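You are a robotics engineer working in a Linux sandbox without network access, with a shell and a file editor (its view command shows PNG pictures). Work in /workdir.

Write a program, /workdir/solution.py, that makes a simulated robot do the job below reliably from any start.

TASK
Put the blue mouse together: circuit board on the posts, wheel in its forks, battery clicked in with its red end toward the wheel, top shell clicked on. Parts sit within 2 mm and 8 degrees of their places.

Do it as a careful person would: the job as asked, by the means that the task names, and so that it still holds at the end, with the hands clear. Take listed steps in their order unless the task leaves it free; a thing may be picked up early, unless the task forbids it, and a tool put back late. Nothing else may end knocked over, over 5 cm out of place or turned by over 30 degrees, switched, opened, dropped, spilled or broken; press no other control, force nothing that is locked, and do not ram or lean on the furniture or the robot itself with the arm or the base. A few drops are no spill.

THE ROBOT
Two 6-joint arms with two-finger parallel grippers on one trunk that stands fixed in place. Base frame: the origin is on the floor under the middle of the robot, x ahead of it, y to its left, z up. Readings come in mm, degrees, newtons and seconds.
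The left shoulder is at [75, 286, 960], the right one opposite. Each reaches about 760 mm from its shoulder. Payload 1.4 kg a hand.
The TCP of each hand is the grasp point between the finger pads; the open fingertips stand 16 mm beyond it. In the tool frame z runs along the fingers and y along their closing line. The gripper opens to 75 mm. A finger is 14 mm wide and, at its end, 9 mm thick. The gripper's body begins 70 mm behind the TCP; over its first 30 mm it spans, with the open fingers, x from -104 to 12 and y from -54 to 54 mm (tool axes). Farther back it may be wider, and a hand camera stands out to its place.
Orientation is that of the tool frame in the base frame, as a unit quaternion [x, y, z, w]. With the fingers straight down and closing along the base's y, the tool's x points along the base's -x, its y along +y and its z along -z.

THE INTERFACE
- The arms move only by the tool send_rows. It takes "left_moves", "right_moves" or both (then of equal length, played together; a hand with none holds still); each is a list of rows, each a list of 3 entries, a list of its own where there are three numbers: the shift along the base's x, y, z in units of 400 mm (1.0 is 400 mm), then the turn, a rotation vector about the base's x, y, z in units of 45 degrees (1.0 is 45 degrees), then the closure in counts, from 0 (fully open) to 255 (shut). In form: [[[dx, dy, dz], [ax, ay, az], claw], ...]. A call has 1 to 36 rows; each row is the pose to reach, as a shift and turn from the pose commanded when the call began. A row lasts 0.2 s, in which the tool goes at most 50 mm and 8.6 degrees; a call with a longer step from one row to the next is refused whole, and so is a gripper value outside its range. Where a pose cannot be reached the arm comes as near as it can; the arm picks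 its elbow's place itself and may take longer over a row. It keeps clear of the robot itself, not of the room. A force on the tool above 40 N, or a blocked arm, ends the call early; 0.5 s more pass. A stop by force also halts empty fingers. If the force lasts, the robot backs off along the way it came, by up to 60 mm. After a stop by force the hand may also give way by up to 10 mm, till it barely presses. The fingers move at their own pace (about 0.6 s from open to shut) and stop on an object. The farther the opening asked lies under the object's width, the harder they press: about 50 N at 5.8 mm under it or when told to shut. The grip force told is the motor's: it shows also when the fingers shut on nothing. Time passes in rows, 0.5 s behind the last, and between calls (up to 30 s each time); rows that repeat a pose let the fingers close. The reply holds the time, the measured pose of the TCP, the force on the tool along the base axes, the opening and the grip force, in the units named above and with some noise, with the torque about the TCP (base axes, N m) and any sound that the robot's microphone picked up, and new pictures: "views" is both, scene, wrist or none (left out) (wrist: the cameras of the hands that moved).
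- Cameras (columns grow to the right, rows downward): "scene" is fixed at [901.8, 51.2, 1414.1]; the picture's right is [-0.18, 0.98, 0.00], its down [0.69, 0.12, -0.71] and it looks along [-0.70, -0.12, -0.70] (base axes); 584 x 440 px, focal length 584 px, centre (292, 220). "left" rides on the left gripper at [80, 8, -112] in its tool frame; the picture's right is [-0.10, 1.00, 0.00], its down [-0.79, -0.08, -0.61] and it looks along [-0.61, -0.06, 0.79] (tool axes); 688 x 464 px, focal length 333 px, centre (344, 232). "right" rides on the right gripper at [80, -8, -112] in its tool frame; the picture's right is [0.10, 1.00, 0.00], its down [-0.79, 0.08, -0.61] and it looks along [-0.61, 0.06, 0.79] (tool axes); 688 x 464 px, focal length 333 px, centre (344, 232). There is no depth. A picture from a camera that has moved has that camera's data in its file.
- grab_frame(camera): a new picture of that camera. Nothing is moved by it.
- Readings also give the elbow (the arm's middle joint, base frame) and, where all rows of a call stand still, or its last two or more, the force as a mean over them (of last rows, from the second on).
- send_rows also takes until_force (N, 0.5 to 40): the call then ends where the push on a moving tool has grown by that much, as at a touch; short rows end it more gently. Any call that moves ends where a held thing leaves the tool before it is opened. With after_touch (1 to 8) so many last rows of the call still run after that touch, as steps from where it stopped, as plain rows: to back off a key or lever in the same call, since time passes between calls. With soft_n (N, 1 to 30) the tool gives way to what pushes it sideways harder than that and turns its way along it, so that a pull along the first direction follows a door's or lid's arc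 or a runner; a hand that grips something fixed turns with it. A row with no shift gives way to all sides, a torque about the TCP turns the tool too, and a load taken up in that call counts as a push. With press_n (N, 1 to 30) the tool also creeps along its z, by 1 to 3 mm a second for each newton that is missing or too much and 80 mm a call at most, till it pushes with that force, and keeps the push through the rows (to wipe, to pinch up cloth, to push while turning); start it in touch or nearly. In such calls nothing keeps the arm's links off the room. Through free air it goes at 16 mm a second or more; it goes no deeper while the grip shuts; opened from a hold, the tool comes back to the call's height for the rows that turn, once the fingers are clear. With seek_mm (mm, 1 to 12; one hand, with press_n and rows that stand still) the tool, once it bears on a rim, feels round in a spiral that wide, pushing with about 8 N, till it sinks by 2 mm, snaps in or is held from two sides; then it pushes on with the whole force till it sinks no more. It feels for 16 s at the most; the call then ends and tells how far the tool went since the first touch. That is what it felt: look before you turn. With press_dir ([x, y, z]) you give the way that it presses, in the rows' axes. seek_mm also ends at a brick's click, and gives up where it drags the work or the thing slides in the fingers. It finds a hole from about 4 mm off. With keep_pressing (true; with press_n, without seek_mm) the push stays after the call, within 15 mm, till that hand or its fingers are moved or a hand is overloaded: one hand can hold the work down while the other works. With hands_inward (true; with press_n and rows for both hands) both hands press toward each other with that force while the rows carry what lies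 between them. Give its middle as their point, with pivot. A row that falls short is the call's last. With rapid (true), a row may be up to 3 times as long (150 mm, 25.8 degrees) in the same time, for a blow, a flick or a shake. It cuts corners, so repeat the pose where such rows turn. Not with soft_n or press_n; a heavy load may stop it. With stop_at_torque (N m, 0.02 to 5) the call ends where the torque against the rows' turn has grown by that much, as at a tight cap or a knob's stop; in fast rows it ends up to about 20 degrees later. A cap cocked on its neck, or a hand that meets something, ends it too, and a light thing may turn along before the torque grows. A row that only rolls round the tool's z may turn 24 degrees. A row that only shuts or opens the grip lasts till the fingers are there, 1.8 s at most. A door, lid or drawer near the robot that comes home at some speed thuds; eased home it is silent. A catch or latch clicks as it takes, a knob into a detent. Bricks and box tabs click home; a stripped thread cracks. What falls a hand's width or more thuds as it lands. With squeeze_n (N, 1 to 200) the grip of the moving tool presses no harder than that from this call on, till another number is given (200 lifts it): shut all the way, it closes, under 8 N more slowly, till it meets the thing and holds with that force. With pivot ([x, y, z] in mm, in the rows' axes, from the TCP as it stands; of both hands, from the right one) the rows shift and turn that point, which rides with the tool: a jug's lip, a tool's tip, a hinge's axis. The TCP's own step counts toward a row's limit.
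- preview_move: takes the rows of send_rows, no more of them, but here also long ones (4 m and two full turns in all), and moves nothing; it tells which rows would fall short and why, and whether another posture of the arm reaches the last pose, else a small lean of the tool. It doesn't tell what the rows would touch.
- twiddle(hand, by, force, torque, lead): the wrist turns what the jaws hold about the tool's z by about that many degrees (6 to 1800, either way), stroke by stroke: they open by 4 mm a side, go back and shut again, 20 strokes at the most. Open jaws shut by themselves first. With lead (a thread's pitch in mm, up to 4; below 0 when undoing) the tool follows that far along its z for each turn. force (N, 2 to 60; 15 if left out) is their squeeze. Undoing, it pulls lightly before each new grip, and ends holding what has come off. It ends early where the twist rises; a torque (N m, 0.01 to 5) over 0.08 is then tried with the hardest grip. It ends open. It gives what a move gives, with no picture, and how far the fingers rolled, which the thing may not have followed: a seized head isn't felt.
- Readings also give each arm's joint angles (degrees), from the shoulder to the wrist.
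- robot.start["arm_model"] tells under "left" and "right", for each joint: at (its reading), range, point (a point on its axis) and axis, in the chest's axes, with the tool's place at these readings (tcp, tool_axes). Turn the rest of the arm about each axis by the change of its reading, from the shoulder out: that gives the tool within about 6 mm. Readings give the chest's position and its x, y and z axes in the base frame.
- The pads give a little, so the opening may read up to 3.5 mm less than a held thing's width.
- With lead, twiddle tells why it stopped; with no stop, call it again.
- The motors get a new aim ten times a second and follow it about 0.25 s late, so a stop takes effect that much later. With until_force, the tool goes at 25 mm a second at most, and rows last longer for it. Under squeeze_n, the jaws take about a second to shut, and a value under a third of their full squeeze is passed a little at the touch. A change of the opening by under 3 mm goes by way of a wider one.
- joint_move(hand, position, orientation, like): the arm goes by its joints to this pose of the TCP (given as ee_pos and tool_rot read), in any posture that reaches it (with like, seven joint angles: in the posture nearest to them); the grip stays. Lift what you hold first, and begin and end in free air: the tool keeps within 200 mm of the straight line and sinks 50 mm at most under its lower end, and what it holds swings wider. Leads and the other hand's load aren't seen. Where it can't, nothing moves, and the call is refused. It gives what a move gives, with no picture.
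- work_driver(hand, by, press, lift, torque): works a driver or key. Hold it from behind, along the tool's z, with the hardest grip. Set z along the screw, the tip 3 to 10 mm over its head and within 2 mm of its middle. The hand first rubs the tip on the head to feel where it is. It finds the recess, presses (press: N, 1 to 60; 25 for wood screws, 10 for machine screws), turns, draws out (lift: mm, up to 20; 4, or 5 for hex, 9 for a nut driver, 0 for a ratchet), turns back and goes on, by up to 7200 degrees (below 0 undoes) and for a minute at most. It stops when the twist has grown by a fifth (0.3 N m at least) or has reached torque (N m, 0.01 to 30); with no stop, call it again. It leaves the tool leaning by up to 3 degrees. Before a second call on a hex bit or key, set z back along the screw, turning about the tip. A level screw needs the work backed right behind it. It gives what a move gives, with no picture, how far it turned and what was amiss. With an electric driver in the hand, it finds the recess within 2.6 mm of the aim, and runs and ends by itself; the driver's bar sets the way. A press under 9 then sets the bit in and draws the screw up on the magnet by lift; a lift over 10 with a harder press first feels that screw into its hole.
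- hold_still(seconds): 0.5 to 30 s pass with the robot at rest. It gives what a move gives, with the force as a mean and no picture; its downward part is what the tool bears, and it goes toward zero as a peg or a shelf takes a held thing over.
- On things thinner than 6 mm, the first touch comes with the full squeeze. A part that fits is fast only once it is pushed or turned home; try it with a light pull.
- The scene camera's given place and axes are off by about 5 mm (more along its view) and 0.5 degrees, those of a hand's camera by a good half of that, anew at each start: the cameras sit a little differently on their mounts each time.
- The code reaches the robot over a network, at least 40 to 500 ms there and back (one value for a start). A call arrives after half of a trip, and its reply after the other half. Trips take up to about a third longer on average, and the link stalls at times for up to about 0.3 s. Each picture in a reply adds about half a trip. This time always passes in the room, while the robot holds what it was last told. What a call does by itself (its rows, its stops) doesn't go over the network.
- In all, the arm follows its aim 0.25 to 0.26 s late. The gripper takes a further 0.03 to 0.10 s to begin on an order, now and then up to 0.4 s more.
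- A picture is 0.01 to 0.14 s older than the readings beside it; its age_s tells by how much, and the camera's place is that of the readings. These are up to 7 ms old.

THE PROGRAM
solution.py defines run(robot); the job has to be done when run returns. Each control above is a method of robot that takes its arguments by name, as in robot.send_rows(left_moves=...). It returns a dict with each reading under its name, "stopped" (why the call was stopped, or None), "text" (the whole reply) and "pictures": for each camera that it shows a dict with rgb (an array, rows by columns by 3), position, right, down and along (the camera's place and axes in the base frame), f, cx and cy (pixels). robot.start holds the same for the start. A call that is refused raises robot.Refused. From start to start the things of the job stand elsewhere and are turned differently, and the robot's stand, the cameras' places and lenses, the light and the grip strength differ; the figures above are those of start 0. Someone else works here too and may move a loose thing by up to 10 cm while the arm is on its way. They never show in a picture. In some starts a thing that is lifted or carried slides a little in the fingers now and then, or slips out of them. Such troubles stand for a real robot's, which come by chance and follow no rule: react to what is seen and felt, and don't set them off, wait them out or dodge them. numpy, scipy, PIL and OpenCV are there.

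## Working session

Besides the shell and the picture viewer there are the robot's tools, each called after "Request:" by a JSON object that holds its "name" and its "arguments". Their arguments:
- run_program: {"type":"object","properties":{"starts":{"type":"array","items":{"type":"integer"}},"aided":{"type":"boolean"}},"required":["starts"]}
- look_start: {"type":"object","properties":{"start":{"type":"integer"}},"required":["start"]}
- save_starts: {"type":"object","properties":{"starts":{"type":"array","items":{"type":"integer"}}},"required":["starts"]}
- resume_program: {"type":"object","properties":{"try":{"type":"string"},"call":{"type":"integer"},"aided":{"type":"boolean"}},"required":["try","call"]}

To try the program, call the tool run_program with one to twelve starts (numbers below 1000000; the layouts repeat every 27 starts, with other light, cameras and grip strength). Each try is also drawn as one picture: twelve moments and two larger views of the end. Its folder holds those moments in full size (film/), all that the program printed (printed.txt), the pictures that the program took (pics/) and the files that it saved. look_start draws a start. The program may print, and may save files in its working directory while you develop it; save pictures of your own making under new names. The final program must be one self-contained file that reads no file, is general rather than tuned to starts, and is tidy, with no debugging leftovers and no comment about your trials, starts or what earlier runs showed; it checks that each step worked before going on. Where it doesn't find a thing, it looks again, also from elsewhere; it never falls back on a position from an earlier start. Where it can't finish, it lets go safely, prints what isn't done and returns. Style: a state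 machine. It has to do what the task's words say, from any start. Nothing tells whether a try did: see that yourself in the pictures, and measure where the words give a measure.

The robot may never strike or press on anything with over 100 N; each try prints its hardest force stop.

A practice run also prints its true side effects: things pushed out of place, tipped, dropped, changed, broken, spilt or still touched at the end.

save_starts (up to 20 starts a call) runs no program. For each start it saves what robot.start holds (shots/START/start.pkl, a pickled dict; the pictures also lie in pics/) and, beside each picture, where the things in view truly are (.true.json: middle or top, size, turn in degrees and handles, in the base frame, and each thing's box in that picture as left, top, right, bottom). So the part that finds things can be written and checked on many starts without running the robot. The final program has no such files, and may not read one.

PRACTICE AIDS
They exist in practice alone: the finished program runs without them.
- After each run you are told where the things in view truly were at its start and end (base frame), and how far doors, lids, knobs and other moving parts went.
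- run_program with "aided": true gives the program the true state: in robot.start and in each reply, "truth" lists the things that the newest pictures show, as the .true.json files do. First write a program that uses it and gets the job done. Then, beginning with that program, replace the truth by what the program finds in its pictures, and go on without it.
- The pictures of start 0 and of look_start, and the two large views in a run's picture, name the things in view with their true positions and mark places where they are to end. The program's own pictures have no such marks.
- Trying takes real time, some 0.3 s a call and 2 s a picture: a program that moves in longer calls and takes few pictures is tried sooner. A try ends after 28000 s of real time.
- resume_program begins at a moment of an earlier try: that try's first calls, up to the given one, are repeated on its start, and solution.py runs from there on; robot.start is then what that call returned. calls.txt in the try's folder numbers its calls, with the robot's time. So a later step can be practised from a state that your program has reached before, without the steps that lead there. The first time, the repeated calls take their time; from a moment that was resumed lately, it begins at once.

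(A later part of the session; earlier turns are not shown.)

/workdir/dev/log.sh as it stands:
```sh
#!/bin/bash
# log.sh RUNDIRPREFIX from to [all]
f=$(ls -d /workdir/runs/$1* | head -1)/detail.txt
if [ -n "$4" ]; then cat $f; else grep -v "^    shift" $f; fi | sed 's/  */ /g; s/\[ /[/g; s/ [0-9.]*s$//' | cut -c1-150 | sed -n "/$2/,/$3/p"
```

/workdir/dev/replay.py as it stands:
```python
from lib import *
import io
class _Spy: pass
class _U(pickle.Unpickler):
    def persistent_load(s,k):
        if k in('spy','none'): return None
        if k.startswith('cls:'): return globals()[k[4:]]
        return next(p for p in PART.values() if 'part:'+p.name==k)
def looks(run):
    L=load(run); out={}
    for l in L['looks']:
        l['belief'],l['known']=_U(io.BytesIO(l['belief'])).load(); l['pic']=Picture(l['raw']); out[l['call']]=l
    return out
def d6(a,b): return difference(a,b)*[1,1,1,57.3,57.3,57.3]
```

Request:
{"name": "run_program", "arguments": {"starts": [54,57,59,62,64,66]}}

```text
start 54: the program ran to its end; ended at 383 s after 254 calls; force stops 0; side effects: none; picture: runs/031_start54/film.png
truly, at the start (base frame, mm): mouse circuit board middle [544.0, -49.0, 776.0], turned 112.0 degrees; orange scroll wheel middle [350.0, 53.0, 777.0], turned -45.0 degrees; mouse battery middle [425.0, -72.0, 771.0], turned -45.0 degrees; blue top shell middle [470.0, -117.0, 778.0], turned -45.0 degrees; mouse bottom shell middle [375.0, -21.0, 772.0], turned -45.0 degrees; shallow service tray middle [378.0, -25.0, 770.0], turned -45.0 degrees; yellow screwdriver middle [271.0, 269.0, 766.0], turned 129.0 degrees; screw tub middle [464.0, 156.0, 787.0], turned -45.0 degrees; 6 mm case screw middle [462.0, 186.0, 767.0], turned 125.0 degrees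; 6 mm case screw middle [473.0, 171.0, 772.0], turned 114.0 degrees; 8 mm case screw middle [479.0, 164.0, 770.0], turned -88.0 degrees; 8 mm case screw middle [484.0, 160.0, 770.0], turned -50.0 degrees; 6 mm case screw middle [452.0, 209.0, 767.0], turned 36.0 degrees; smartphone middle [351.0, 289.0, 764.0], turned -55.0 degrees; 6 mm case screw middle [470.0, 190.0, 767.0], turned 36.0 degrees; 8 mm case screw middle [487.0, 167.0, 772.0], turned 159.0 degrees
truly, at the end (base frame, mm): mouse circuit board middle [396.0, 2.0, 779.0], turned -59.0 degrees; orange scroll wheel middle [401.0, 6.0, 785.0], turned -58.0 degrees; mouse battery middle [353.0, -24.0, 775.0], turned -58.0 degrees; blue top shell middle [372.0, -12.0, 786.0], turned -58.0 degrees; green screwdriver middle [262.0, 421.0, 771.0], turned 43.0 degrees; yellow screwdriver middle [271.0, 269.0, 766.0], turned 129.0 degrees; smartphone middle [351.0, 289.0, 764.0], turned -55.0 degrees; eraser middle [354.0, 379.0, 764.0], turned -43.0 degrees; keyboard receiver middle [180.0, 512.0, 789.0], turned 138.0 degrees; monitor plug middle [243.0, 500.0, 767.0], turned 34.0 degrees; wired mouse middle [426.0, 381.0, 779.0], turned -57.0 degrees; keypad phone middle [376.0, 443.0, 766.0], turned -58.0 degrees; memory stick middle [503.0, 309.0, 823.0], turned -130.0 degrees; 6 mm case screw middle [418.0, 177.0, 767.0], turned 114.0 degrees; memory stick middle [515.0, 311.0, 820.0], turned 51.0 degrees; 6 mm case screw middle [431.0, 177.0, 767.0], turned 51.0 degrees
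truly, parts that move: bench drawer slides from 0 (shut) to 300 (open) mm: 0 at the start, 0 to 0 on the way, 0 at the end
DROPPED wheel f=0.35 [-43.1  31.6  49.7] 0.1
Setback with the wheel: dropped on purpose.
DROPPED battery f=0.91 [  6.8 -19.6  49.8] 0.1
Setback with the battery: dropped on purpose.
The mouse is put together.
END calls 254 t=383 cpu=38

start 57: the program ran to its end; ended at 223 s after 106 calls; force stops 0; side effects: none; picture: runs/031_start57/film.png
truly, at the start (base frame, mm): mouse circuit board middle [303.0, 67.0, 778.0], turned 133.0 degrees; orange scroll wheel middle [421.0, 124.0, 777.0], turned -45.0 degrees; mouse battery middle [496.0, -1.0, 771.0], turned -45.0 degrees; blue top shell middle [541.0, -46.0, 778.0], turned -45.0 degrees; yellow screwdriver middle [342.0, 340.0, 766.0], turned 129.0 degrees; mouse bottom shell middle [445.0, 50.0, 772.0], turned -45.0 degrees; shallow service tray middle [449.0, 46.0, 770.0], turned -45.0 degrees; 8 mm case screw middle [488.0, 228.0, 769.0], turned -135.0 degrees; 6 mm case screw middle [500.0, 206.0, 767.0], turned -145.0 degrees; 6 mm case screw middle [488.0, 247.0, 767.0], turned 114.0 degrees; 6 mm case screw middle [503.0, 223.0, 767.0], turned -123.0 degrees; 8 mm case screw middle [513.0, 189.0, 767.0], turned 60.0 degrees; 8 mm case screw middle [517.0, 194.0, 767.0], turned -108.0 degrees; 8 mm case screw middle [515.0, 204.0, 768.0], turned 166.0 degrees; 8 mm case screw middle [517.0, 215.0, 772.0], turned 153.0 degrees; 6 mm case screw middle [501.0, 248.0, 767.0], turned 51.0 degrees
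truly, at the end (base frame, mm): mouse circuit board middle [465.0, 70.0, 779.0], turned -45.0 degrees; orange scroll wheel middle [411.0, 82.0, 772.0], turned 15.0 degrees; mouse battery middle [496.0, -1.0, 771.0], turned -45.0 degrees; blue top shell middle [541.0, -45.0, 778.0], turned -45.0 degrees; yellow screwdriver middle [342.0, 340.0, 766.0], turned 129.0 degrees; green screwdriver middle [333.0, 492.0, 771.0], turned 43.0 degrees; smartphone middle [422.0, 360.0, 764.0], turned -55.0 degrees; 6 mm case screw middle [488.0, 247.0, 767.0], turned 114.0 degrees; 8 mm case screw middle [488.0, 228.0, 769.0], turned -135.0 degrees; 6 mm case screw middle [501.0, 248.0, 767.0], turned 51.0 degrees; 6 mm case screw middle [503.0, 223.0, 767.0], turned -123.0 degrees; 6 mm case screw middle [509.0, 235.0, 767.0], turned 2.0 degrees; 6 mm case screw middle [516.0, 253.0, 767.0], turned -83.0 degrees; 6 mm case screw middle [500.0, 206.0, 767.0], turned -145.0 degrees; 6 mm case screw middle [523.0, 280.0, 767.0], turned 36.0 degrees; 6 mm case screw middle [520.0, 239.0, 767.0], turned 91.0 degrees
truly, parts that move: bench drawer slides from 0 (shut) to 300 (open) mm: 0 at the start, 0 to 0 on the way, 0 at the end
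DROPPED wheel f=0.82 [-13.5  35.7  59.9] 0.0
Setback with the wheel: dropped on purpose.
Setback with the wheel: there is no way to grasp it.
Setback with the wheel: something is in the fingers' way.
Setback with the wheel: there is no way to grasp it.
Setback with the wheel: there is no way to grasp it.
Setback with the wheel: there is no way to grasp it.
Setback with the wheel: something is in the fingers' way.
Setback with the wheel: there is no way to grasp it.
Setback with the wheel: there is no way to grasp it.
Not done: wheel, battery, top shell.
END calls 106 t=223 cpu=49

start 59: the program ran to its end; ended at 305 s after 201 calls; force stops 0; side effects: none; picture: runs/031_start59/film.png
truly, at the start (base frame, mm): mouse circuit board middle [235.0, 189.0, 769.0], turned 88.0 degrees; orange scroll wheel middle [315.0, 89.0, 777.0], turned -45.0 degrees; mouse battery middle [390.0, -36.0, 771.0], turned -45.0 degrees; blue top shell middle [435.0, -81.0, 778.0], turned -45.0 degrees; mouse bottom shell middle [339.0, 14.0, 772.0], turned -45.0 degrees; shallow service tray middle [343.0, 11.0, 770.0], turned -45.0 degrees; 8 mm case screw middle [382.0, 193.0, 769.0], turned -135.0 degrees; yellow screwdriver middle [236.0, 304.0, 766.0], turned 129.0 degrees; 6 mm case screw middle [391.0, 202.0, 767.0], turned 163.0 degrees; 6 mm case screw middle [397.0, 187.0, 767.0], turned -123.0 degrees; 8 mm case screw middle [411.0, 180.0, 772.0], turned 153.0 degrees; 6 mm case screw middle [398.0, 198.0, 768.0], turned 48.0 degrees; 6 mm case screw middle [400.0, 181.0, 767.0], turned 129.0 degrees; screw tub middle [428.0, 191.0, 787.0], turned -45.0 degrees; 8 mm case screw middle [411.0, 158.0, 767.0], turned -108.0 degrees; 8 mm case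 screw middle [407.0, 153.0, 767.0], turned 60.0 degrees
truly, at the end (base frame, mm): mouse circuit board middle [360.0, 34.0, 779.0], turned -45.0 degrees; orange scroll wheel middle [364.0, 39.0, 785.0], turned -45.0 degrees; mouse battery middle [324.0, -1.0, 774.0], turned -44.0 degrees; blue top shell middle [339.0, 15.0, 786.0], turned -45.0 degrees; yellow screwdriver middle [236.0, 304.0, 766.0], turned 129.0 degrees; smartphone middle [316.0, 325.0, 764.0], turned -55.0 degrees; green screwdriver middle [227.0, 457.0, 771.0], turned 43.0 degrees; eraser middle [318.0, 414.0, 764.0], turned -43.0 degrees; memory stick middle [468.0, 345.0, 823.0], turned -130.0 degrees; wired mouse middle [391.0, 417.0, 779.0], turned -57.0 degrees; memory stick middle [480.0, 346.0, 820.0], turned 51.0 degrees; memory stick middle [483.0, 361.0, 817.0], turned -124.0 degrees; screw tub middle [428.0, 191.0, 787.0], turned -45.0 degrees; memory stick middle [498.0, 317.0, 827.0], turned 52.0 degrees; keypad phone middle [341.0, 478.0, 766.0], turned -58.0 degrees; memory stick middle [489.0, 369.0, 814.0], turned -124.0 degrees
truly, parts that move: bench drawer slides from 0 (shut) to 300 (open) mm: 0 at the start, 0 to 0 on the way, 0 at the end
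DROPPED wheel f=0.34 [-49.6  36.3  50.8] 0.1
Setback with the wheel: dropped on purpose.
DROPPED battery f=0.83 [ 10.8 -19.3  51.8] 0.0
Setback with the battery: dropped on purpose.
The mouse is put together.
END calls 201 t=305 cpu=36

start 62: the program ran to its end; ended at 232 s after 136 calls; force stops 0; side effects: none; picture: runs/031_start62/film.png
truly, at the start (base frame, mm): mouse circuit board middle [362.0, -86.0, 769.0], turned -36.0 degrees; orange scroll wheel middle [386.0, 89.0, 777.0], turned -45.0 degrees; mouse battery middle [461.0, -36.0, 771.0], turned -45.0 degrees; blue top shell middle [506.0, -81.0, 778.0], turned -45.0 degrees; mouse bottom shell middle [410.0, 14.0, 772.0], turned -45.0 degrees; shallow service tray middle [414.0, 11.0, 770.0], turned -45.0 degrees; yellow screwdriver middle [307.0, 304.0, 766.0], turned 129.0 degrees; 6 mm case screw middle [469.0, 198.0, 768.0], turned 48.0 degrees; 8 mm case screw middle [491.0, 176.0, 773.0], turned -108.0 degrees; 6 mm case screw middle [466.0, 212.0, 767.0], turned 51.0 degrees; screw tub middle [499.0, 191.0, 787.0], turned -45.0 degrees; 6 mm case screw middle [487.0, 192.0, 767.0], turned 164.0 degrees; 6 mm case screw middle [485.0, 204.0, 767.0], turned 91.0 degrees; 8 mm case screw middle [491.0, 187.0, 770.0], turned 55.0 degrees; 6 mm case screw middle [481.0, 217.0, 767.0], turned -83.0 degrees; 8 mm case screw middle [502.0, 186.0, 773.0], turned 155.0 degrees
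truly, at the end (base frame, mm): mouse circuit board middle [431.0, 34.0, 779.0], turned -46.0 degrees; orange scroll wheel middle [407.0, 64.0, 772.0], turned 130.0 degrees; mouse battery middle [461.0, -36.0, 771.0], turned -45.0 degrees; blue top shell middle [505.0, -81.0, 778.0], turned -45.0 degrees; yellow screwdriver middle [307.0, 304.0, 766.0], turned 129.0 degrees; green screwdriver middle [297.0, 457.0, 771.0], turned 43.0 degrees; smartphone middle [387.0, 325.0, 764.0], turned -55.0 degrees; eraser middle [389.0, 415.0, 764.0], turned -43.0 degrees; wired mouse middle [462.0, 417.0, 779.0], turned -57.0 degrees; keyboard receiver middle [216.0, 548.0, 789.0], turned 138.0 degrees; monitor plug middle [278.0, 535.0, 767.0], turned 34.0 degrees; 6 mm case screw middle [461.0, 202.0, 767.0], turned 163.0 degrees; keypad phone middle [411.0, 478.0, 766.0], turned -58.0 degrees; 6 mm case screw middle [466.0, 212.0, 767.0], turned 51.0 degrees; 6 mm case screw middle [469.0, 198.0, 768.0], turned 48.0 degrees; 6 mm case screw middle [481.0, 217.0, 767.0], turned -83.0 degrees
truly, parts that move: bench drawer slides from 0 (shut) to 300 (open) mm: 0 at the start, 0 to 0 on the way, 0 at the end
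DROPPED wheel f=0.85 [-13.6  34.8  62.5] 0.0
Setback with the wheel: dropped on purpose.
Setback with the wheel: it is not seen where it lay.
Setback with the wheel: something is in the fingers' way.
Setback with the wheel: the arm fell short of a pose.
Setback with the wheel: the arm fell short of a pose.
Setback with the wheel: the arm fell short of a pose.
Setback with the wheel: the arm fell short of a pose.
Setback with the wheel: the arm fell short of a pose.
Setback with the wheel: the arm fell short of a pose.
Not done: wheel, battery, top shell.
END calls 136 t=232 cpu=27

start 64: the program ran to its end; ended at 188 s after 77 calls; force stops 0; side effects: none; picture: runs/031_start64/film.png
truly, at the start (base frame, mm): mouse circuit board middle [360.0, 66.0, 775.0], turned -50.0 degrees; orange scroll wheel middle [421.0, 195.0, 777.0], turned -45.0 degrees; mouse battery middle [496.0, 70.0, 771.0], turned -45.0 degrees; blue top shell middle [541.0, 25.0, 778.0], turned -45.0 degrees; mouse bottom shell middle [445.0, 120.0, 772.0], turned -45.0 degrees; shallow service tray middle [449.0, 117.0, 770.0], turned -45.0 degrees; 8 mm case screw middle [488.0, 299.0, 769.0], turned -135.0 degrees; 6 mm case screw middle [500.0, 277.0, 767.0], turned -145.0 degrees; yellow screwdriver middle [342.0, 410.0, 766.0], turned 129.0 degrees; 8 mm case screw middle [513.0, 259.0, 767.0], turned 60.0 degrees; 6 mm case screw middle [503.0, 293.0, 767.0], turned -123.0 degrees; 6 mm case screw middle [489.0, 318.0, 767.0], turned 114.0 degrees; 8 mm case screw middle [517.0, 264.0, 767.0], turned -108.0 degrees; 8 mm case screw middle [515.0, 275.0, 768.0], turned 166.0 degrees; 8 mm case screw middle [517.0, 286.0, 772.0], turned 153.0 degrees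; 8 mm case screw middle [526.0, 281.0, 773.0], turned -108.0 degrees
truly, at the end (base frame, mm): mouse circuit board middle [464.0, 140.0, 779.0], turned -45.0 degrees; orange scroll wheel middle [419.0, 191.0, 784.0], turned 47.0 degrees; mouse battery middle [496.0, 70.0, 771.0], turned -45.0 degrees; blue top shell middle [541.0, 25.0, 778.0], turned -45.0 degrees; yellow screwdriver middle [342.0, 410.0, 766.0], turned 129.0 degrees; green screwdriver middle [333.0, 563.0, 771.0], turned 43.0 degrees; smartphone middle [422.0, 431.0, 764.0], turned -55.0 degrees; 6 mm case screw middle [489.0, 318.0, 767.0], turned 114.0 degrees; 8 mm case screw middle [488.0, 299.0, 769.0], turned -135.0 degrees; 6 mm case screw middle [503.0, 293.0, 767.0], turned -123.0 degrees; 6 mm case screw middle [501.0, 318.0, 767.0], turned 51.0 degrees; 6 mm case screw middle [500.0, 277.0, 767.0], turned -145.0 degrees; 6 mm case screw middle [509.0, 305.0, 767.0], turned 2.0 degrees; 8 mm case screw middle [517.0, 286.0, 772.0], turned 153.0 degrees; 6 mm case screw middle [516.0, 323.0, 767.0], turned -83.0 degrees; 8 mm case screw middle [515.0, 275.0, 768.0], turned 166.0 degrees
truly, parts that move: bench drawer slides from 0 (shut) to 300 (open) mm: 0 at the start, 0 to 0 on the way, 0 at the end
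DROPPED wheel f=0.83 [-13.1  35.4  62.8] 0.0
Setback with the wheel: dropped on purpose.
Setback with the wheel: there is no way to grasp it.
Setback with the wheel: there is no way to grasp it.
Setback with the wheel: there is no way to grasp it.
Setback with the wheel: there is no way to grasp it.
Setback with the wheel: there is no way to grasp it.
Setback with the wheel: there is no way to grasp it.
Setback with the wheel: there is no way to grasp it.
Setback with the wheel: there is no way to grasp it.
Not done: wheel, battery, top shell.
END calls 77 t=188 cpu=50

start 66: the program ran to its end; ended at 347 s after 176 calls; force stops 0; side effects: none; picture: runs/031_start66/film.png
truly, at the start (base frame, mm): mouse circuit board middle [420.0, -148.0, 769.0], turned -89.0 degrees; orange scroll wheel middle [421.0, 53.0, 777.0], turned -45.0 degrees; mouse battery middle [496.0, -72.0, 771.0], turned -45.0 degrees; blue top shell middle [541.0, -117.0, 778.0], turned -45.0 degrees; mouse bottom shell middle [445.0, -21.0, 772.0], turned -45.0 degrees; yellow screwdriver middle [342.0, 269.0, 766.0], turned 129.0 degrees; shallow service tray middle [449.0, -25.0, 770.0], turned -45.0 degrees; 8 mm case screw middle [488.0, 157.0, 769.0], turned -135.0 degrees; 6 mm case screw middle [500.0, 136.0, 767.0], turned -145.0 degrees; 6 mm case screw middle [489.0, 177.0, 767.0], turned 114.0 degrees; 6 mm case screw middle [497.0, 167.0, 767.0], turned 163.0 degrees; 6 mm case screw middle [503.0, 152.0, 767.0], turned -123.0 degrees; 8 mm case screw middle [513.0, 118.0, 767.0], turned 60.0 degrees; 6 mm case screw middle [506.0, 145.0, 767.0], turned 129.0 degrees; 8 mm case screw middle [517.0, 123.0, 767.0], turned -108.0 degrees; 8 mm case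 screw middle [515.0, 133.0, 768.0], turned 166.0 degrees
truly, at the end (base frame, mm): mouse circuit board middle [473.0, -2.0, 779.0], turned -46.0 degrees; orange scroll wheel middle [447.0, 78.0, 772.0], turned -176.0 degrees; mouse battery middle [503.0, -73.0, 771.0], turned -46.0 degrees; blue top shell middle [547.0, -119.0, 778.0], turned -46.0 degrees; green screwdriver middle [333.0, 421.0, 771.0], turned 43.0 degrees; yellow screwdriver middle [342.0, 269.0, 766.0], turned 129.0 degrees; smartphone middle [422.0, 289.0, 764.0], turned -55.0 degrees; 6 mm case screw middle [489.0, 177.0, 767.0], turned 114.0 degrees; 8 mm case screw middle [488.0, 157.0, 769.0], turned -135.0 degrees; 6 mm case screw middle [497.0, 167.0, 767.0], turned 163.0 degrees; 6 mm case screw middle [501.0, 177.0, 767.0], turned 51.0 degrees; memory stick middle [574.0, 309.0, 823.0], turned -130.0 degrees; 6 mm case screw middle [504.0, 162.0, 768.0], turned 48.0 degrees; 6 mm case screw middle [509.0, 164.0, 767.0], turned 2.0 degrees; 6 mm case screw middle [503.0, 152.0, 767.0], turned -123.0 degrees; memory stick middle [586.0, 311.0, 820.0], turned 51.0 degrees
truly, parts that move: bench drawer slides from 0 (shut) to 300 (open) mm: 0 at the start, 0 to 0 on the way, 0 at the end
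DROPPED wheel f=0.54 [-33.5  35.5  54.9] 0.0
Setback with the wheel: dropped on purpose.
Setback with the wheel: something is in the fingers' way.
Setback with the wheel: something is in the fingers' way.
Setback with the wheel: something is in the fingers' way.
Setback with the wheel: something is in the fingers' way.
Setback with the wheel: something is in the fingers' way.
Setback with the wheel: something is in the fingers' way.
Setback with the wheel: something is in the fingers' way.
Setback with the wheel: something is in the fingers' way.
Not done: wheel, battery, top shell.
END calls 176 t=347 cpu=58
```

```bash
cd /workdir; dev/log.sh 031_start54 'DROPPED wheel' 'DROPPED battery' | head -120
```

```text
DROPPED wheel f=0.35 [-43.1 31.6 49.7] 0.1
Setback with the wheel: dropped on purpose.
== recover wheel #104 t=176 cpu=23
 grip #105 24.2 -> 24.0 0.0 F [-0. -0.1 -0. ]
== choose wheel #105 t=178 cpu=23
== find wheel #105 t=178 cpu=23
 travel #106 right [360.9 14. 881.1] miss [0.2 1.1 1.1] q [49. 39. 75. 54. 91. -2.] F [1.7 1.8 0.6]
 look #107 right camera fingers *0.88 s0.5 d0.2 n241
 recognise wheel [339.4 1.4 777. ] 0.85 n99 [339.5 -0.4 781.4]
 wheel ok *0.85 s0.2 d2.0 n100 [-47.4 -47. -7.7 -0. -0.5 -6.4]
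 bottom shell ok *0.75 s1.3 d1.5 n870 [381.8 -25.1 769.8]
 battery ok *0.82 s1.3 d1.2 n134 [72. 21.9 -3. -1.2 0. -1.2]
 top shell ok *1.06 s0.8 d0.3 n242 [135.3 -1.1 -8.5 0.1 0.4 -0.4]
== plan wheel #107 t=180 cpu=24
== reach wheel #107 t=180 cpu=24 ('right', (0, 0, 6), 0, False, -1, -5, -4, '')
 grip #108 24.2 -> 24.3 0.0 F [0.4 0.1 -0.3]
 travel #109 right [335.9 -2.8 855.1] miss [-1.8 -0.1 -0.7] q [51. 39. 81. 53. 96. 8.] F [0.2 -0. 0.6]
 look #110 right camera fingers *0.83 s0.4 d0.1 n237
 bottom shell ok *0.79 s2.1 d2.1 n978 [381.1 -25.1 769.7]
 wheel ok *0.80 s0.4 d0.7 n96 [-46.7 -47.8 -8.9 -0.1 -0.3 -6.3]
 look #113 right camera fingers *0.79 s0.4 d0.1 n235
 wheel ok *0.77 s0.3 d0.4 n101 [-46.7 -47.7 -8.9 -0.1 -0.3 -6.4]
 look #116 right camera fingers *0.79 s0.4 d0.1 n239
 wheel ok *0.73 s1.2 d0.7 n112 [-46.7 -47.7 -9. -0.1 -0.3 -6.4]
== pick wheel #116 t=192 cpu=25
 grip #117 0.0 -> 5.6 50.1 F [-0.2 -0.4 0.5]
 look #119 right camera
 wheel ok *0.70 s1.6 d1.2 n58 [-46.2 -50.4 21.1 -1. -2.3 -6.8]
== carry wheel #119 t=196 cpu=25
 travel #120 right [403. -2.5 858.2] miss [1.5 0.6 -1.2] q [45. 49. 62. 61. 93. -5.] F [-2.5 -2.4 -0.6]
 look #121 right camera
 wheel ok *0.77 s1.0 d1.6 n59 [-0.6 -1.2 46.2 0.5 0.2 0.1]
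 bottom shell ok *0.72 s2.0 d2.6 n960 [380.5 -25.4 769.6]
== align wheel #121 t=198 cpu=25
 look #124 right camera
 wheel ok *0.77 s0.5 d0.6 n62 [0.4 0.9 30.8 0.6 0.8 0.2]
 bottom shell ok *0.73 s1.1 d0.4 n1051 [380.4 -25.6 769.6]
 look #126 right camera
 wheel ok *0.73 s0.2 d0.3 n65 [0.8 0.1 21.8 0.5 1. 0.3]
 bottom shell ok *0.73 s0.9 d0.2 n1063 [380.3 -25.6 769.6]
== insert wheel #127 t=205 cpu=26
 exert #139 0 went [-0.1 0. 0.6] lead [0.1 -0. -0.6] F [0.3 0.5 -0.3] op 5.6 gap 0.8
== release wheel #139 t=222 cpu=26
 grip #140 24.2 -> 24.8 0.1 F [-0. 0.2 0.1]
== inspect wheel #142 t=227 cpu=26
 look #143 right camera fingers *0.97 s1.1 d0.5 n242
 bottom shell ok *0.71 s1.2 d0.9 n974 [380. -25.4 769.8]
 wheel ok *0.86 s0.7 d1.2 n90 [0.7 -0.1 0.5 0.4 0.5 0.7]
 circuit board ok *0.73 s1.1 d0.4 n348 [-0.1 0.1 0.1 0. 0.3 0.4]
== choose wheel #143 t=227 cpu=26
== find battery #143 t=227 cpu=26
 travel #144 right [426.2 -76. 875.1] miss [-0.1 1.8 2.7] q [34. 38. 78. 52. 91. -3.] F [-0.2 -0.2 -0.6]
 look #145 right camera fingers *0.88 s0.9 d0.4 n242
 recognise battery [447.1 -63.4 771. ] 0.82 n123 [429.5 -79.9 778.5]
 battery ok *0.83 s0.8 d2.0 n123 [73.6 20.5 -2.1 -1.8 0.1 -0.5]
 bottom shell ok *0.78 s2.1 d2.3 n1043 [379.3 -26.2 770.3]
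 top shell ok *1.00 s1.0 d0.6 n294 [135.3 -1.3 -8.8 0.1 0.5 -0.4]
== plan battery #145 t=230 cpu=27
== reach battery #145 t=230 cpu=27 ('right', (0, 0, -3.2), 0, False, -1, -5, 0, '')
 grip #146 24.9 -> 24.5 0.0 F [1.5 1.3 -0.2]
 travel #147 right [426.8 -80.2 837.5] miss [-0.3 2.1 0.5] q [34. 46. 73. 55. 91. -14.] F [-1.1 -0.7 -0.1]
 look #148 right camera fingers *1.02 s1.3 d0.5 n239
 bottom shell ok *0.79 s1.6 d1.5 n1220 [379. -25.8 770.6]
 battery ok *0.81 s0.9 d0.6 n131 [71.8 21. -1.7 -1.8 0.1 -0.4]
 look #151 right camera fingers *0.98 s1.2 d0.5 n236
 battery ok *0.84 s0.5 d0.3 n146 [71.8 21.1 -1.7 -1.6 0.1 -0.3]
 look #154 right camera fingers *0.76 s0.9 d0.4 n240
 battery ok *0.79 s1.1 d1.2 n156 [71.8 21.2 -2. -1.4 0.1 -0.3]
== pick battery #154 t=241 cpu=28
 grip #155 0.0 -> 12.7 49.9 F [0.1 -0.2 0.9]
 look #157 right camera
 battery ok *0.81 s0.5 d0.7 n118 [70. 17. 25.9 -2.2 -0.1 -0.3]
== carry battery #157 t=245 cpu=28
 travel #158 right [365.8 -47.7 837. ] miss [-1.1 -0.9 1.8] q [42. 39. 86. 49. 91. -7.] F [1.3 0.6 0.2]
 grip #159 20.3 -> 20.6 0.0 F [1.4 1.1 -0.1]
 grip #160 0.0 -> 0.1 38.4 F [0.3 0.5 -0.3]
DROPPED battery f=0.91 [6.8 -19.6 49.8] 0.1
```

```bash
cd /workdir; dev/log.sh 031_start62 'DROPPED wheel' 'END' all | head -110; ls runs/031_start62
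```

```text
DROPPED wheel f=0.85 [-13.6 34.8 62.5] 0.0
Setback with the wheel: dropped on purpose.
== recover wheel #58 t=90 cpu=10
 exert #59 0 went [-1.1 1.6 -1.9] lead [1.1 -1.5 1.9] F [2.2 -1.3 -0.2] op 0.0 gap 40.2
 grip #60 24.2 -> 24.0 0.0 F [2.1 -1. 0.1]
== choose wheel #60 t=93 cpu=10
== find wheel #60 t=93 cpu=10
 travel #61 left [415. 51.9 880.2] miss [-0.8 0.6 -1.3] q [35. 51. 54. 72. 90. -1.] F [-0.9 0.7 -0.4]
 look #62 left camera fingers *0.80 s0.8 d0.3 n258
 recognise wheel [398.7 58.8 777. ] 0.79 n100 [398.9 58.9 773. ]
 wheel ok *0.79 s0.3 d5.0 n101 [-33.6 -5.6 -14. 2.5 61.8 -4.8]
 bottom shell ok *0.69 s1.6 d2.7 n1008 [403.2 15. 767.4]
 tub of screws ok *0.43 s1.5 d2.2 n467 [492.2 193.7 766. ]
 battery ok *0.81 s0.7 d0.4 n57 [71.7 22.4 -2.9 -1.1 0.3 -1. ]
 top shell ok *0.81 s0.4 d0.3 n167 [134.9 -0.1 -8.3 -0.1 1.1 -0.1]
== plan wheel #62 t=97 cpu=11
== reach wheel #62 t=97 cpu=13 ('right', (0, 0, 0), 1, True, -1, 25, 0, 'stopover')
 travel #63 left [250. 310. 980.] miss [0.6 -0.7 1. ] q [-2. -8. 112. 73. 90. -4.] F [1.9 -0.5 1.3]
 grip #64 34.2 -> 34.1 0.1 F [0.9 0.3 0.2]
 travel #65 right [407. 54.5 854.4] miss [-0.5 -0.7 -2.6] q [38. 58. 49. 75. 53. -92.] F [-0.7 -0.5 0. ]
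 look #66 right camera fingers 0.57 s1.6 d5.6 n255
 tub of screws ok *0.48 s1.4 d10.3 n476 [491.9 193.4 766. ]
 wheel ok *0.64 s2.2 d5.0 n73 [-33.3 -3.1 -15.3 3.1 59.8 -3.7]
 shift #67 asked [1.4 3.9 -44.4] went [1.9 2.2 -40.7] twist 0.5 lead [-3.1 0.4 -5.3] F [0.1 -0.1 0.8] op 34.1
 shift #68 asked [-0.4 1.8 -7.8] went [-0.9 1.5 -9.4] twist 0.3 lead [-2.7 0.7 -3.8] F [0.3 -0.5 0.7] op 34.1
 look #69 right camera fingers *0.81 s2.1 d7.0 n256
 wheel ok *0.71 s1.0 d1.4 n32 [-33.5 -3.1 -14.8 3. 59.8 -3.8]
 shift #70 asked [-4. 4.8 -17. ] went [-7. 4.9 -17.2] twist 0.2 lead [-1.7 -0.2 -3.1] F [2. 0.6 0.4] op 34.1
 shift #71 asked [2.2 0.4 -1.6] went [0.5 -0.1 -2.4] twist 0.2 lead [0. 0.2 -2.3] F [-2.6 -1.8 0.4] op 34.1
 shift #72 asked [1.8 0.4 0. ] went [2. 0.9 0.2] twist 0.0 lead [-0.1 -0.2 -2.5] F [-3.3 -2. 0.2] op 34.1
 look #73 right camera fingers *0.81 s0.3 d0.1 n255
 wheel NO 0.88 s0.5 d0.6 n21 | 0.92 s0.3 d1.4 n21 [-33.5 -3.1 -14.8 3. 59.8 -3.8]
Setback with the wheel: it is not seen where it lay.
== recover wheel #73 t=121 cpu=15
 exert #74 0 went [-0.5 -0.4 1.3] lead [0.5 0.4 -1.3] F [-0.3 -0.1 0. ] op 34.1 
 grip #75 34.2 -> 34.1 0.0 F [-0.5 -0.4 -0.2]
 shift #76 asked [0. 0. 45.7] went [-0.3 -0.2 38.5] twist 0.4 lead [0.6 0.5 6. ] F [0.5 0.5 -0.9] op 34.1
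== choose wheel #76 t=127 cpu=15
== find wheel #76 t=127 cpu=15
 travel #77 right [404.4 42.4 881. ] miss [0.6 -0.1 1. ] q [47. 55. 46. 71. 82. -47.] F [1. 0.6 -0.1]
 look #78 right camera fingers *0.95 s0.5 d0.3 n265
 recognise wheel [407.1 52.9 777. ] 0.85 n74 [405.3 58.1 772.3]
 wheel ok *0.85 s0.9 d9.0 n75 [-27.8 -3.8 -15.9 1.9 59.3 -3.4]
 bottom shell ok *0.61 s4.9 d8.8 n941 [406.1 17. 767.5]
== plan wheel #78 t=130 cpu=16
== reach wheel #78 t=130 cpu=18 ('right', (0, 0, 6), 0, False, -1, -15, -8, '')
 grip #79 24.2 -> 23.9 0.0 F [-0.3 -0.7 -0.7]
 travel #80 right [411.6 44.5 840.8] miss [-0.3 -0.7 -3.7] q [29. 60. 59. 51. 38. -0.] F [-0.7 -0.5 0.7]
 look #81 right camera fingers *0.82 s1.1 d0.5 n292
 bottom shell ok *0.65 s2.5 d3.1 n1258 [405. 16.1 767.3]
 tub of screws ok *0.71 s3.7 d6.0 n187 [493. 193.7 765.3]
 wheel ok *0.67 s0.7 d1.5 n98 [-34.7 -3.3 -12.3 2. 58.1 -3.3]
 shift #82 asked [0.8 -2. -31.1] went [0.2 -2.9 -32.7] twist 0.6 lead [0.2 -0.2 -1.6] F [-3.5 -1.1 0.9] op 23.9
 look #83 right camera fingers *0.77 s0.9 d0.4 n291
 wheel ok 0.58 s0.6 d0.3 n94 | *0.66 s1.4 d0.8 n85 [-34. -3.5 -12.7 -0.1 52. -6.8]
 shift #84 asked [0.1 0.3 -18.7] went [-1.2 4.1 -2.5] twist 3.6 lead [1. -3.2 -16.6] F [0.9 -0. 3.9] op 23.6
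 look #85 right camera fingers *0.77 s0.7 d0.3 n293
 wheel ok 0.55 s2.5 d3.3 n97 | *0.57 s0.5 d2.2 n98 [-35.9 -4.6 -13. -0.7 52.9 -8.1]
 exert #86 0 went [-1.4 -0.4 1.2] lead [1.3 0.5 -1.1] F [1.1 0.4 0. ] op 23.6 
Setback with the wheel: something is in the fingers' way.
== recover wheel #86 t=146 cpu=20
 grip #87 24.2 -> 23.6 0.0 F [1. 0.5 -0.2]
 shift #88 asked [0. 0. 28.7] went [-2.1 -1.2 25.3] twist 0.5 lead [3. 1.7 2.4] F [1.5 0.7 -0.7] op 23.6
== choose wheel #88 t=149 cpu=20
== find wheel #88 t=149 cpu=20
 travel #89 right [380.6 63.4 878.7] miss [-0.5 1.7 0.9] q [47. 54. 47. 70. 97. 51.] F [0.5 -0.2 -0.5]
 look #90 right camera fingers *0.78 s0.6 d0.1 n264
 recognise wheel [400.4 58.3 777. ] 0.88 n105 [401.7 59.9 775.8]
 wheel ok *0.87 s0.2 d2.7 n105 [-32.8 -5. -11.6 1.5 61.8 -3.1]
 bottom shell ok *0.79 s2.0 d3.3 n1059 [404.7 16.9 767.1]
 tub of screws ok *0.43 s1.9 d5.8 n395 [493.6 194.4 765.4]
 battery ok *0.73 s1.4 d1.4 n82 [71.6 22.4 -2.4 -1.1 -0. -1. ]
 top shell ok *1.06 s1.5 d1.4 n124 [134.5 -0.2 -7.7 -0.1 0.9 -0.1]
== plan wheel #90 t=153 cpu=22
== reach wheel #90 t=153 cpu=24 ('right', (0, 0, 0), 1, True, -1, 25, 0, 'stopover')
 grip #91 34.2 -> 34.8 0.0 F [-1.3 -1.9 -0.5]
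 travel #92 right [407.2 57.4 830. ] miss [0.3 -1.3 -2.9] q [38. 61. 48. 72. 52. -94.] F [-0.2 -0.1 0.2]
 look #93 right camera fingers *0.61 s0.6 d0.2 n256
 bottom shell ok *0.72 s1.6 d1.3 n1356 [404.6 17. 766.5]
 tub of screws ok *0.53 s2.8 d4.0 n455 [493.3 194. 765. ]
 wheel ok *0.76 s1.8 d0.6 n88 [-35.2 -3. -12.2 1. 58.5 -3.6]
 shift #94 asked [-2.9 -0.7 -25. ] went [-3.1 -3.3 -21.9] twist 0.7 lead [-1.4 0.4 -5.2] F [0.5 0.2 0.9] op 34.8
 shift #95 asked [-0.1 2.3 -5.3] went [-0.7 1.4 -6.7] twist 0.2 lead [-0.9 1.3 -3.7] F [-0.7 -0.9 0.8] op 34.8
 look #96 right camera fingers *0.79 s0.6 d0.2 n253
 bottom shell ok *0.70 s3.9 d2.7 n1732 [404. 16.6 766.2]
 tub of screws ok *0.64 s2.2 d2.6 n410 [492.8 193.9 765.2]
 wheel ok *0.79 s0.3 d0.2 n45 [-35.2 -3. -12.3 0.9 58.6 -3.7]
 shift #97 asked [-2.6 1.5 -16.4] went [-4.3 0.1 -14.4] twist 0.2 lead [-0.9 1.5 -5.2] F [1.2 0.6 0.9] op 34.8
 shift #98 asked [1.3 1.4 -3.4] went [0. 0.2 -5.3] twist 0.2 lead [0.3 2.6 -3.3] F [-2.3 -2. 1.1] op 34.8
 shift #99 asked [1.3 1.2 0. ] went [1.3 2. 0.3] twist 0.4 lead [0.3 1.7 -3.7] F [-3.2 -2.5 0.6] op 34.8
 look #100 right camera fingers *0.80 s0.6 d0.2 n252
 bottom shell ok *0.65 s1.5 d0.7 n1788 [404.1 16.4 766.6]
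 tub of screws ok *0.53 s1.3 d0.4 n388 [492.8 193.7 765.5]
 wheel ok 0.23 s0.9 d0.4 n38 | *0.85 s1.0 d1.5 n43 [-36.1 -3.5 -13.1 3. 61.3 -0.1]
 shift #101 asked [-2.3 -1.4 0.8] went [-1.6 -1.1 0.8] twist 0.7 lead [-2.2 0.7 -3.3] F [3.4 2. 0.9] op 34.8
== pick wheel #101 t=177 cpu=26
 grip #102 0.0 -> 22.1 49.9 F [-0.1 -0.1 0.4]
 shift #103 asked [0. 0. 35.] went [-0.9 -1.2 27.7] twist 0.6 lead [-0.9 1.8 4.2] F [1. 0.9 -0.6] op 22.3
 look #104 right camera
 wheel ok *0.62 s1.4 d1.2 n90 [-36.2 -2.1 15. 1.4 64.3 -1.9]
== carry wheel #104 t=180 cpu=26
 #105 right hand out of reach, approached as far as the arm can: row 10 (row 10: the arm would meet the other arm; short by 7.0 mm and 4.0 degrees)
Setback with the wheel: the arm fell short of a pose.
== recover wheel #105 t=183 cpu=27
== carry wheel #105 t=183 cpu=27
 #106 right hand out of reach, approached as far as the arm can: row 2 (row 2: the arm would meet the other arm; short by 15.0 mm and 6.0 degrees)
Setback with the wheel: the arm fell short of a pose.
== recover wheel #106 t=184 cpu=27
== carry wheel #106 t=184 cpu=27
 #107 right hand out of reach, approached as far as the arm can: row 2 (row 2: the arm would meet the other arm; short by 13.0 mm and 6.0 degrees)
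calls.txt
detail.txt
film
film.png
fits0.jpg
fits1.jpg
fits2.jpg
fits3.jpg
log.pkl
pics
printed.txt
solution.py
```

```bash
cd /workdir; dev/log.sh 031_start66 'DROPPED wheel' 'END' | grep -v "look #\|tub of\|battery\|top shell\|grip #" | head -90; echo ======; dev/log.sh 031_start64 'DROPPED wheel' 'END' | grep "wheel ok" | head -4;  echo ======; dev/log.sh 031_start57 'DROPPED wheel' 'END' | grep "wheel ok\|== reach" | head -14; cat dev/u6.py dev/show.py
```

```text
DROPPED wheel f=0.54 [-33.5 35.5 54.9] 0.0
Setback with the wheel: dropped on purpose.
== recover wheel #61 t=102 cpu=10
== choose wheel #62 t=104 cpu=10
== find wheel #62 t=104 cpu=10
 travel #63 left [429.1 39.7 875.5] miss [1.5 -1.3 4.7] q [37. 42. 69. 55. 91. -1.] F [1.3 -1.1 -0.2]
 recognise wheel [432.3 82.7 777. ] 0.81 n117 [436.8 81.5 771.4]
 wheel ok *0.81 s0.3 d3.6 n117 [-76.3 33.9 -12.4 31.5 -60.4 48.5]
 bottom shell ok *0.83 s1.9 d3.2 n934 [443.9 -20.2 763.9]
== plan wheel #64 t=108 cpu=12
== reach wheel #64 t=108 cpu=13 ('left', (0, 0, 0), 1, True, 1, 25, 0, 'stopover')
 travel #66 left [425.1 78. 829.5] miss [1. -0.2 2.5] q [40. 24. 115. 8. 120. 41.] F [1.6 -1.2 -0.4]
 bottom shell ok *0.77 s1.7 d2.1 n1081 [443.1 -19.2 764.6]
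 wheel ok *0.61 s0.6 d1.6 n88 [-76.4 31.1 -12.4 31.3 -59.9 48. ]
 wheel ok *0.78 s1.0 d1.5 n104 [-76.4 31.1 -12.5 31.3 -59.6 47.8]
 wheel ok *0.74 s1.0 d0.8 n107 [-76.3 31.1 -12.6 31.1 -59.1 47.9]
 exert #74 0 went [0.1 -0. 0.9] lead [-0.1 0. -0.9] F [-0.4 -0.2 0.6] op 34.2 
Setback with the wheel: something is in the fingers' way.
== recover wheel #74 t=125 cpu=14
== choose wheel #76 t=129 cpu=14
== find wheel #76 t=129 cpu=14
 travel #77 left [431.2 80. 878.3] miss [-0.1 0.6 -1.3] q [28. 44. 65. 67. 91. 45.] F [-1.6 0.8 -0.2]
 recognise wheel [429.4 82.9 777. ] 0.86 n95 [433.5 83.8 771.1]
 wheel ok *0.85 s0.5 d5.6 n94 [-78.1 33.8 -13.9 29.3 -61.2 45.5]
 bottom shell ok *0.82 s2.3 d3.5 n1158 [441.9 -18.8 764.4]
== plan wheel #78 t=131 cpu=16
== reach wheel #78 t=131 cpu=19 ('right', (0, 0, 0), 1, True, 1, 25, 0, 'stopover')
 travel #79 left [250. 310. 980.] miss [0.7 1.1 -0.2] q [-1. -10. 113. 73. 91. -4.] F [1.1 -0.6 0.6]
 travel #81 right [422.7 79.9 830.4] miss [0.8 -1.2 -1.1] q [50. 45. 82. 24. 115. 40.] F [0.8 1.1 0.4]
 bottom shell ok *0.72 s2.3 d2.8 n982 [443.1 -18.3 764.1]
 wheel ok *0.62 s0.6 d1.8 n105 [-76.2 31.1 -12.1 28.9 -61.2 45.7]
 wheel ok *0.66 s1.6 d1.2 n110 [-76.3 31. -12. 28.8 -60.9 45.7]
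 wheel ok *0.63 s1.5 d1.1 n109 [-76.3 31.1 -12. 28.9 -60.6 45.3]
 exert #89 0 went [-0.4 1.1 0.8] lead [0.5 -1. -0.8] F [0.3 0. -0. ] op 34.9 
Setback with the wheel: something is in the fingers' way.
== recover wheel #89 t=157 cpu=20
== choose wheel #91 t=160 cpu=20
== find wheel #91 t=160 cpu=20
 travel #92 right [250. -310. 980.] miss [-1.7 -0.5 -0. ] q [-5. -6. 110. 79. 87. 1.] F [0.8 0.3 0.6]
 travel #93 left [432.5 83.1 878.2] miss [-1.4 0.3 -4.8] q [36. 44. 64. 68. 91. -47.] F [0.3 -0.3 0.8]
 recognise wheel [431.6 83.8 777. ] 0.85 n98 [432.7 80.3 771.3]
 wheel ok *0.83 s0.4 d5.0 n98 [-75.5 30. -13.5 27.5 -60.9 42.4]
 bottom shell ok *0.78 s1.3 d1.8 n804 [443.4 -18.1 764.6]
== plan wheel #94 t=170 cpu=22
== reach wheel #94 t=170 cpu=25 ('left', (0, 0, 0), 1, True, 1, 25, 0, 'stopover')
 travel #96 left [424.2 80.3 827.7] miss [-0.3 -0.5 2.2] q [39. 24. 117. 4. 117. 33.] F [1.4 -1. -0.6]
 bottom shell ok *0.74 s1.7 d2.6 n1097 [443.1 -17.7 764.6]
 wheel ok *0.61 s0.6 d1.3 n91 [-75.6 31.2 -12.6 27.4 -60.8 42.5]
 bottom shell ok *0.77 s1.5 d0.9 n1032 [443.1 -17.6 764.5]
 wheel ok *0.80 s0.7 d1.1 n103 [-75.8 31.2 -12.7 27.4 -60.7 42.5]
 bottom shell ok *0.75 s2.1 d1.3 n982 [443.2 -17.5 764.5]
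 wheel ok *0.79 s1.1 d0.9 n106 [-75.7 31.1 -12.9 27.2 -60.2 42.7]
 exert #103 0 went [-0.7 0. 0.1] lead [0.7 -0. -0.1] F [-1.3 0.3 0.4] op 34.5 
Setback with the wheel: something is in the fingers' way.
== recover wheel #103 t=190 cpu=28
== choose wheel #105 t=194 cpu=28
== find wheel #105 t=194 cpu=28
 travel #106 left [431.6 82.5 877.9] miss [0. 1.4 -1.6] q [32. 49. 57. 71. 91. -1.] F [-3. 1.8 -0.3]
 recognise wheel [430.8 84.6 777. ] 0.87 n97 [434.2 82.7 771.6]
 wheel ok *0.87 s0.4 d4.6 n95 [-75.6 32.6 -13.1 27.5 -61.3 43. ]
 bottom shell ok *0.82 s0.9 d1.4 n764 [443. -17.5 764.4]
== plan wheel #107 t=197 cpu=29
== reach wheel #107 t=197 cpu=30 ('left', (0, 0, 6), 0, False, 1, 0, 13, '')
 travel #109 left [412.8 82.4 835.4] miss [-1. 0.6 -1.9] q [52. 28. 125. -14. 131. -50.] F [-0.2 0.5 1.2]
 wheel ok *0.78 s2.1 d3.5 n97 [-75.4 31.9 -12.7 27.6 -61.8 43. ]
 wheel ok *0.71 s0.8 d0.7 n86 [-75.2 32. -13.2 27.5 -61.9 43.2]
 wheel ok 0.59 s5.9 d3.8 n103 | *0.67 s0.8 d4.1 n102 [-73.3 35.1 -11.9 27.6 -60.9 42.6]
 exert #116 0 went [-0.8 -0.3 -0.4] lead [0.8 0.2 0.4] F [0.2 0. -1.3] op 24.1 
Setback with the wheel: something is in the fingers' way.
== recover wheel #116 t=213 cpu=31
== choose wheel #118 t=216 cpu=31
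== find wheel #118 t=216 cpu=31
 travel #119 left [434.8 84.4 878.4] miss [0.2 1.1 -0.7] q [32. 50. 56. 71. 91. -2.] F [-0.5 0.5 -0.2]
 recognise wheel [435.8 85.5 777. ] 0.86 n97 [439. 83.8 772.4]
 wheel ok *0.86 s0.3 d3.9 n95 [-71.7 37.1 -12.4 27.3 -61.4 42.3]
 bottom shell ok *0.81 s3.3 d6.1 n770 [441.8 -17. 764.9]
== plan wheel #120 t=220 cpu=32
== reach wheel #120 t=220 cpu=35 ('right', (0, 0, 0), 1, True, 1, 15, 0, 'stopover')
 travel #121 left [250. 310. 980.] miss [0.1 0. -0.5] q [-1. -9. 112. 73. 91. -4.] F [0.9 -0.6 0.7]
 travel #123 right [422.8 81.6 829.2] miss [1.6 -2.2 -2.7] q [52. 43. 90. 12. 123. 41.] F [-0.2 -0.4 0.9]
 bottom shell ok *0.72 s3.7 d3.5 n971 [442.1 -17. 764.3]
 wheel ok *0.71 s1.9 d1.0 n108 [-74.3 31.9 -12.9 27. -59.8 42.3]
 bottom shell ok *0.67 s2.1 d1.5 n921 [442.6 -16.7 764.6]
 wheel ok *0.73 s1.7 d1.7 n109 [-74.4 31.8 -12.8 26.9 -59.9 42.4]
 bottom shell ok *0.62 s1.5 d1.1 n858 [442.5 -16.7 764.5]
 wheel ok *0.66 s1.2 d2.6 n113 [-74.2 31.8 -12.8 27. -59.9 42.3]
 exert #130 0 went [0. 0.4 1.3] lead [-0. -0.4 -1.3] F [-0.5 -0.3 0.2] op 34.8 
Setback with the wheel: something is in the fingers' way.
== recover wheel #130 t=244 cpu=37
== choose wheel #132 t=248 cpu=37
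======
 wheel ok *0.83 s0.6 d9.0 n140 [-65.7 -4. -1.2 -4. 89.3 5. ]
 wheel ok *0.84 s0.5 d7.3 n108 [-71.5 0.2 -3. -63.2 -71.5 -64.4]
 wheel ok *0.86 s0.6 d7.6 n108 [-66.8 -6.1 -2.9 36.8 83.3 -36.9]
 wheel ok *0.86 s0.6 d8.6 n109 [-68.4 -0.2 -1.9 2.6 89.4 -2.2]
======
 wheel ok *0.84 s0.3 d3.8 n124 [-45. -36.6 -12.9 -31.2 60.3 49.5]
 wheel ok *0.83 s0.3 d4.7 n100 [-48.9 -33.9 -13.8 -32.2 56.8 53.1]
== reach wheel #71 t=132 cpu=21 ('left', (0, 0, 0), 1, True, 1, -45, 0, 'stopover')
 wheel ok *0.86 s0.8 d1.6 n115 [-47.3 -35.5 -13.3 -32.9 57.4 52.5]
 wheel ok *0.81 s0.9 d1.3 n137 [-47.3 -35.6 -13. -32.8 57.5 52.7]
 wheel ok *0.80 s0.3 d0.1 n144 [-47.3 -35.6 -13. -32.9 57.7 52.7]
 wheel ok *0.87 s0.3 d4.4 n101 [-45.3 -38.9 -13.3 -32.5 59.9 51. ]
 wheel ok *0.85 s0.3 d4.7 n105 [-47.6 -34.2 -13.7 -30.7 60.4 49. ]
 wheel ok *0.86 s0.2 d3.4 n103 [-48.3 -36. -12.6 -32.6 59.6 50.3]
 wheel ok *0.84 s0.3 d4.2 n100 [-48.5 -33.9 -13.3 -31.6 56.9 52.6]
== reach wheel #91 t=182 cpu=40 ('left', (0, 0, 0), 1, True, 1, -45, 0, 'stopover')
 wheel ok *0.85 s0.6 d1.0 n116 [-48. -36. -12.9 -32.4 57.9 52.1]
 wheel ok *0.82 s0.5 d0.7 n134 [-48. -36. -12.8 -32.3 58.1 52.3]
 wheel ok *0.80 s0.9 d0.6 n142 [-48. -36. -12.7 -32.3 58.3 52.3]
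import sys
from replay import *
# u6.py RUN:call ... whole pictures
ims=[]
for a in sys.argv[1:]:
    run,c=a.split(':'); L=looks(run); c=max(k for k in L if k<=int(c)); ims.append(label((255*(L[c]['pic'].rgb[:,:,::-1]/255.)**.75).astype(np.uint8),'%s #%d'%(run,c)))
sheet(ims,min(len(ims),2 if len(ims)<5 else 3),'a')
import sys
from replay import *
# show.py RUN part call call ... : believed pose before the look, and the free fit
run,name=sys.argv[1:3]; L=looks(run); part=PART[name]; ims=[]
for c in map(int,sys.argv[3:]):
    l=L[c]; b=l['belief']; pic=l['pic']; side=l['camera'].split()[0]
    model=assembled(tuple(p for p in ORDER if p.name in l['seated'])) if part is BASE else part.model
    others=[(gripper(b.arms[side].opening),b.between(l['camera'],side).frame)]
    others+=[(p.model,b.between(l['camera'],p.name).frame) for p in (TUB,BASE,*ORDER) if p.name in l['known'] and p is not part and not (part is BASE and p.name in l['seated'])]
    s=Sighting(b,pic,l['camera'],part.name,model,others,part.spreads(3,4)).seek()
    cen=pic.project(apply(s.fit.frame,part.centre)); z=float(np.clip(300/(model.length*pic.focal/s.fit.frame[2,3]),1.2,4))
    ims.append(label(overlay(pic,[],z,cen,(420,400)),'%d'%c))
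    im=overlay(pic,[],z,cen,(420,400)); e=Edges(pic,model,s.fit.frame,others); lo=cen-np.array((420,400))/2/z
    if len(e):
        e.scan(3); w=e.match(np.zeros(len(e)),1.2)[1]
        for u,ww in zip((e.pixels-lo)*z,w): cv2.circle(im,tuple(np.round(u*8).astype(int)),7,(0,255,0) if ww>0.2 else (0,0,255),-1,cv2.LINE_AA,3)
    ims.append(label(im,'%.2f s%.1f'%(s.score,s.surprise)))
sheet(ims,4,'a')
```

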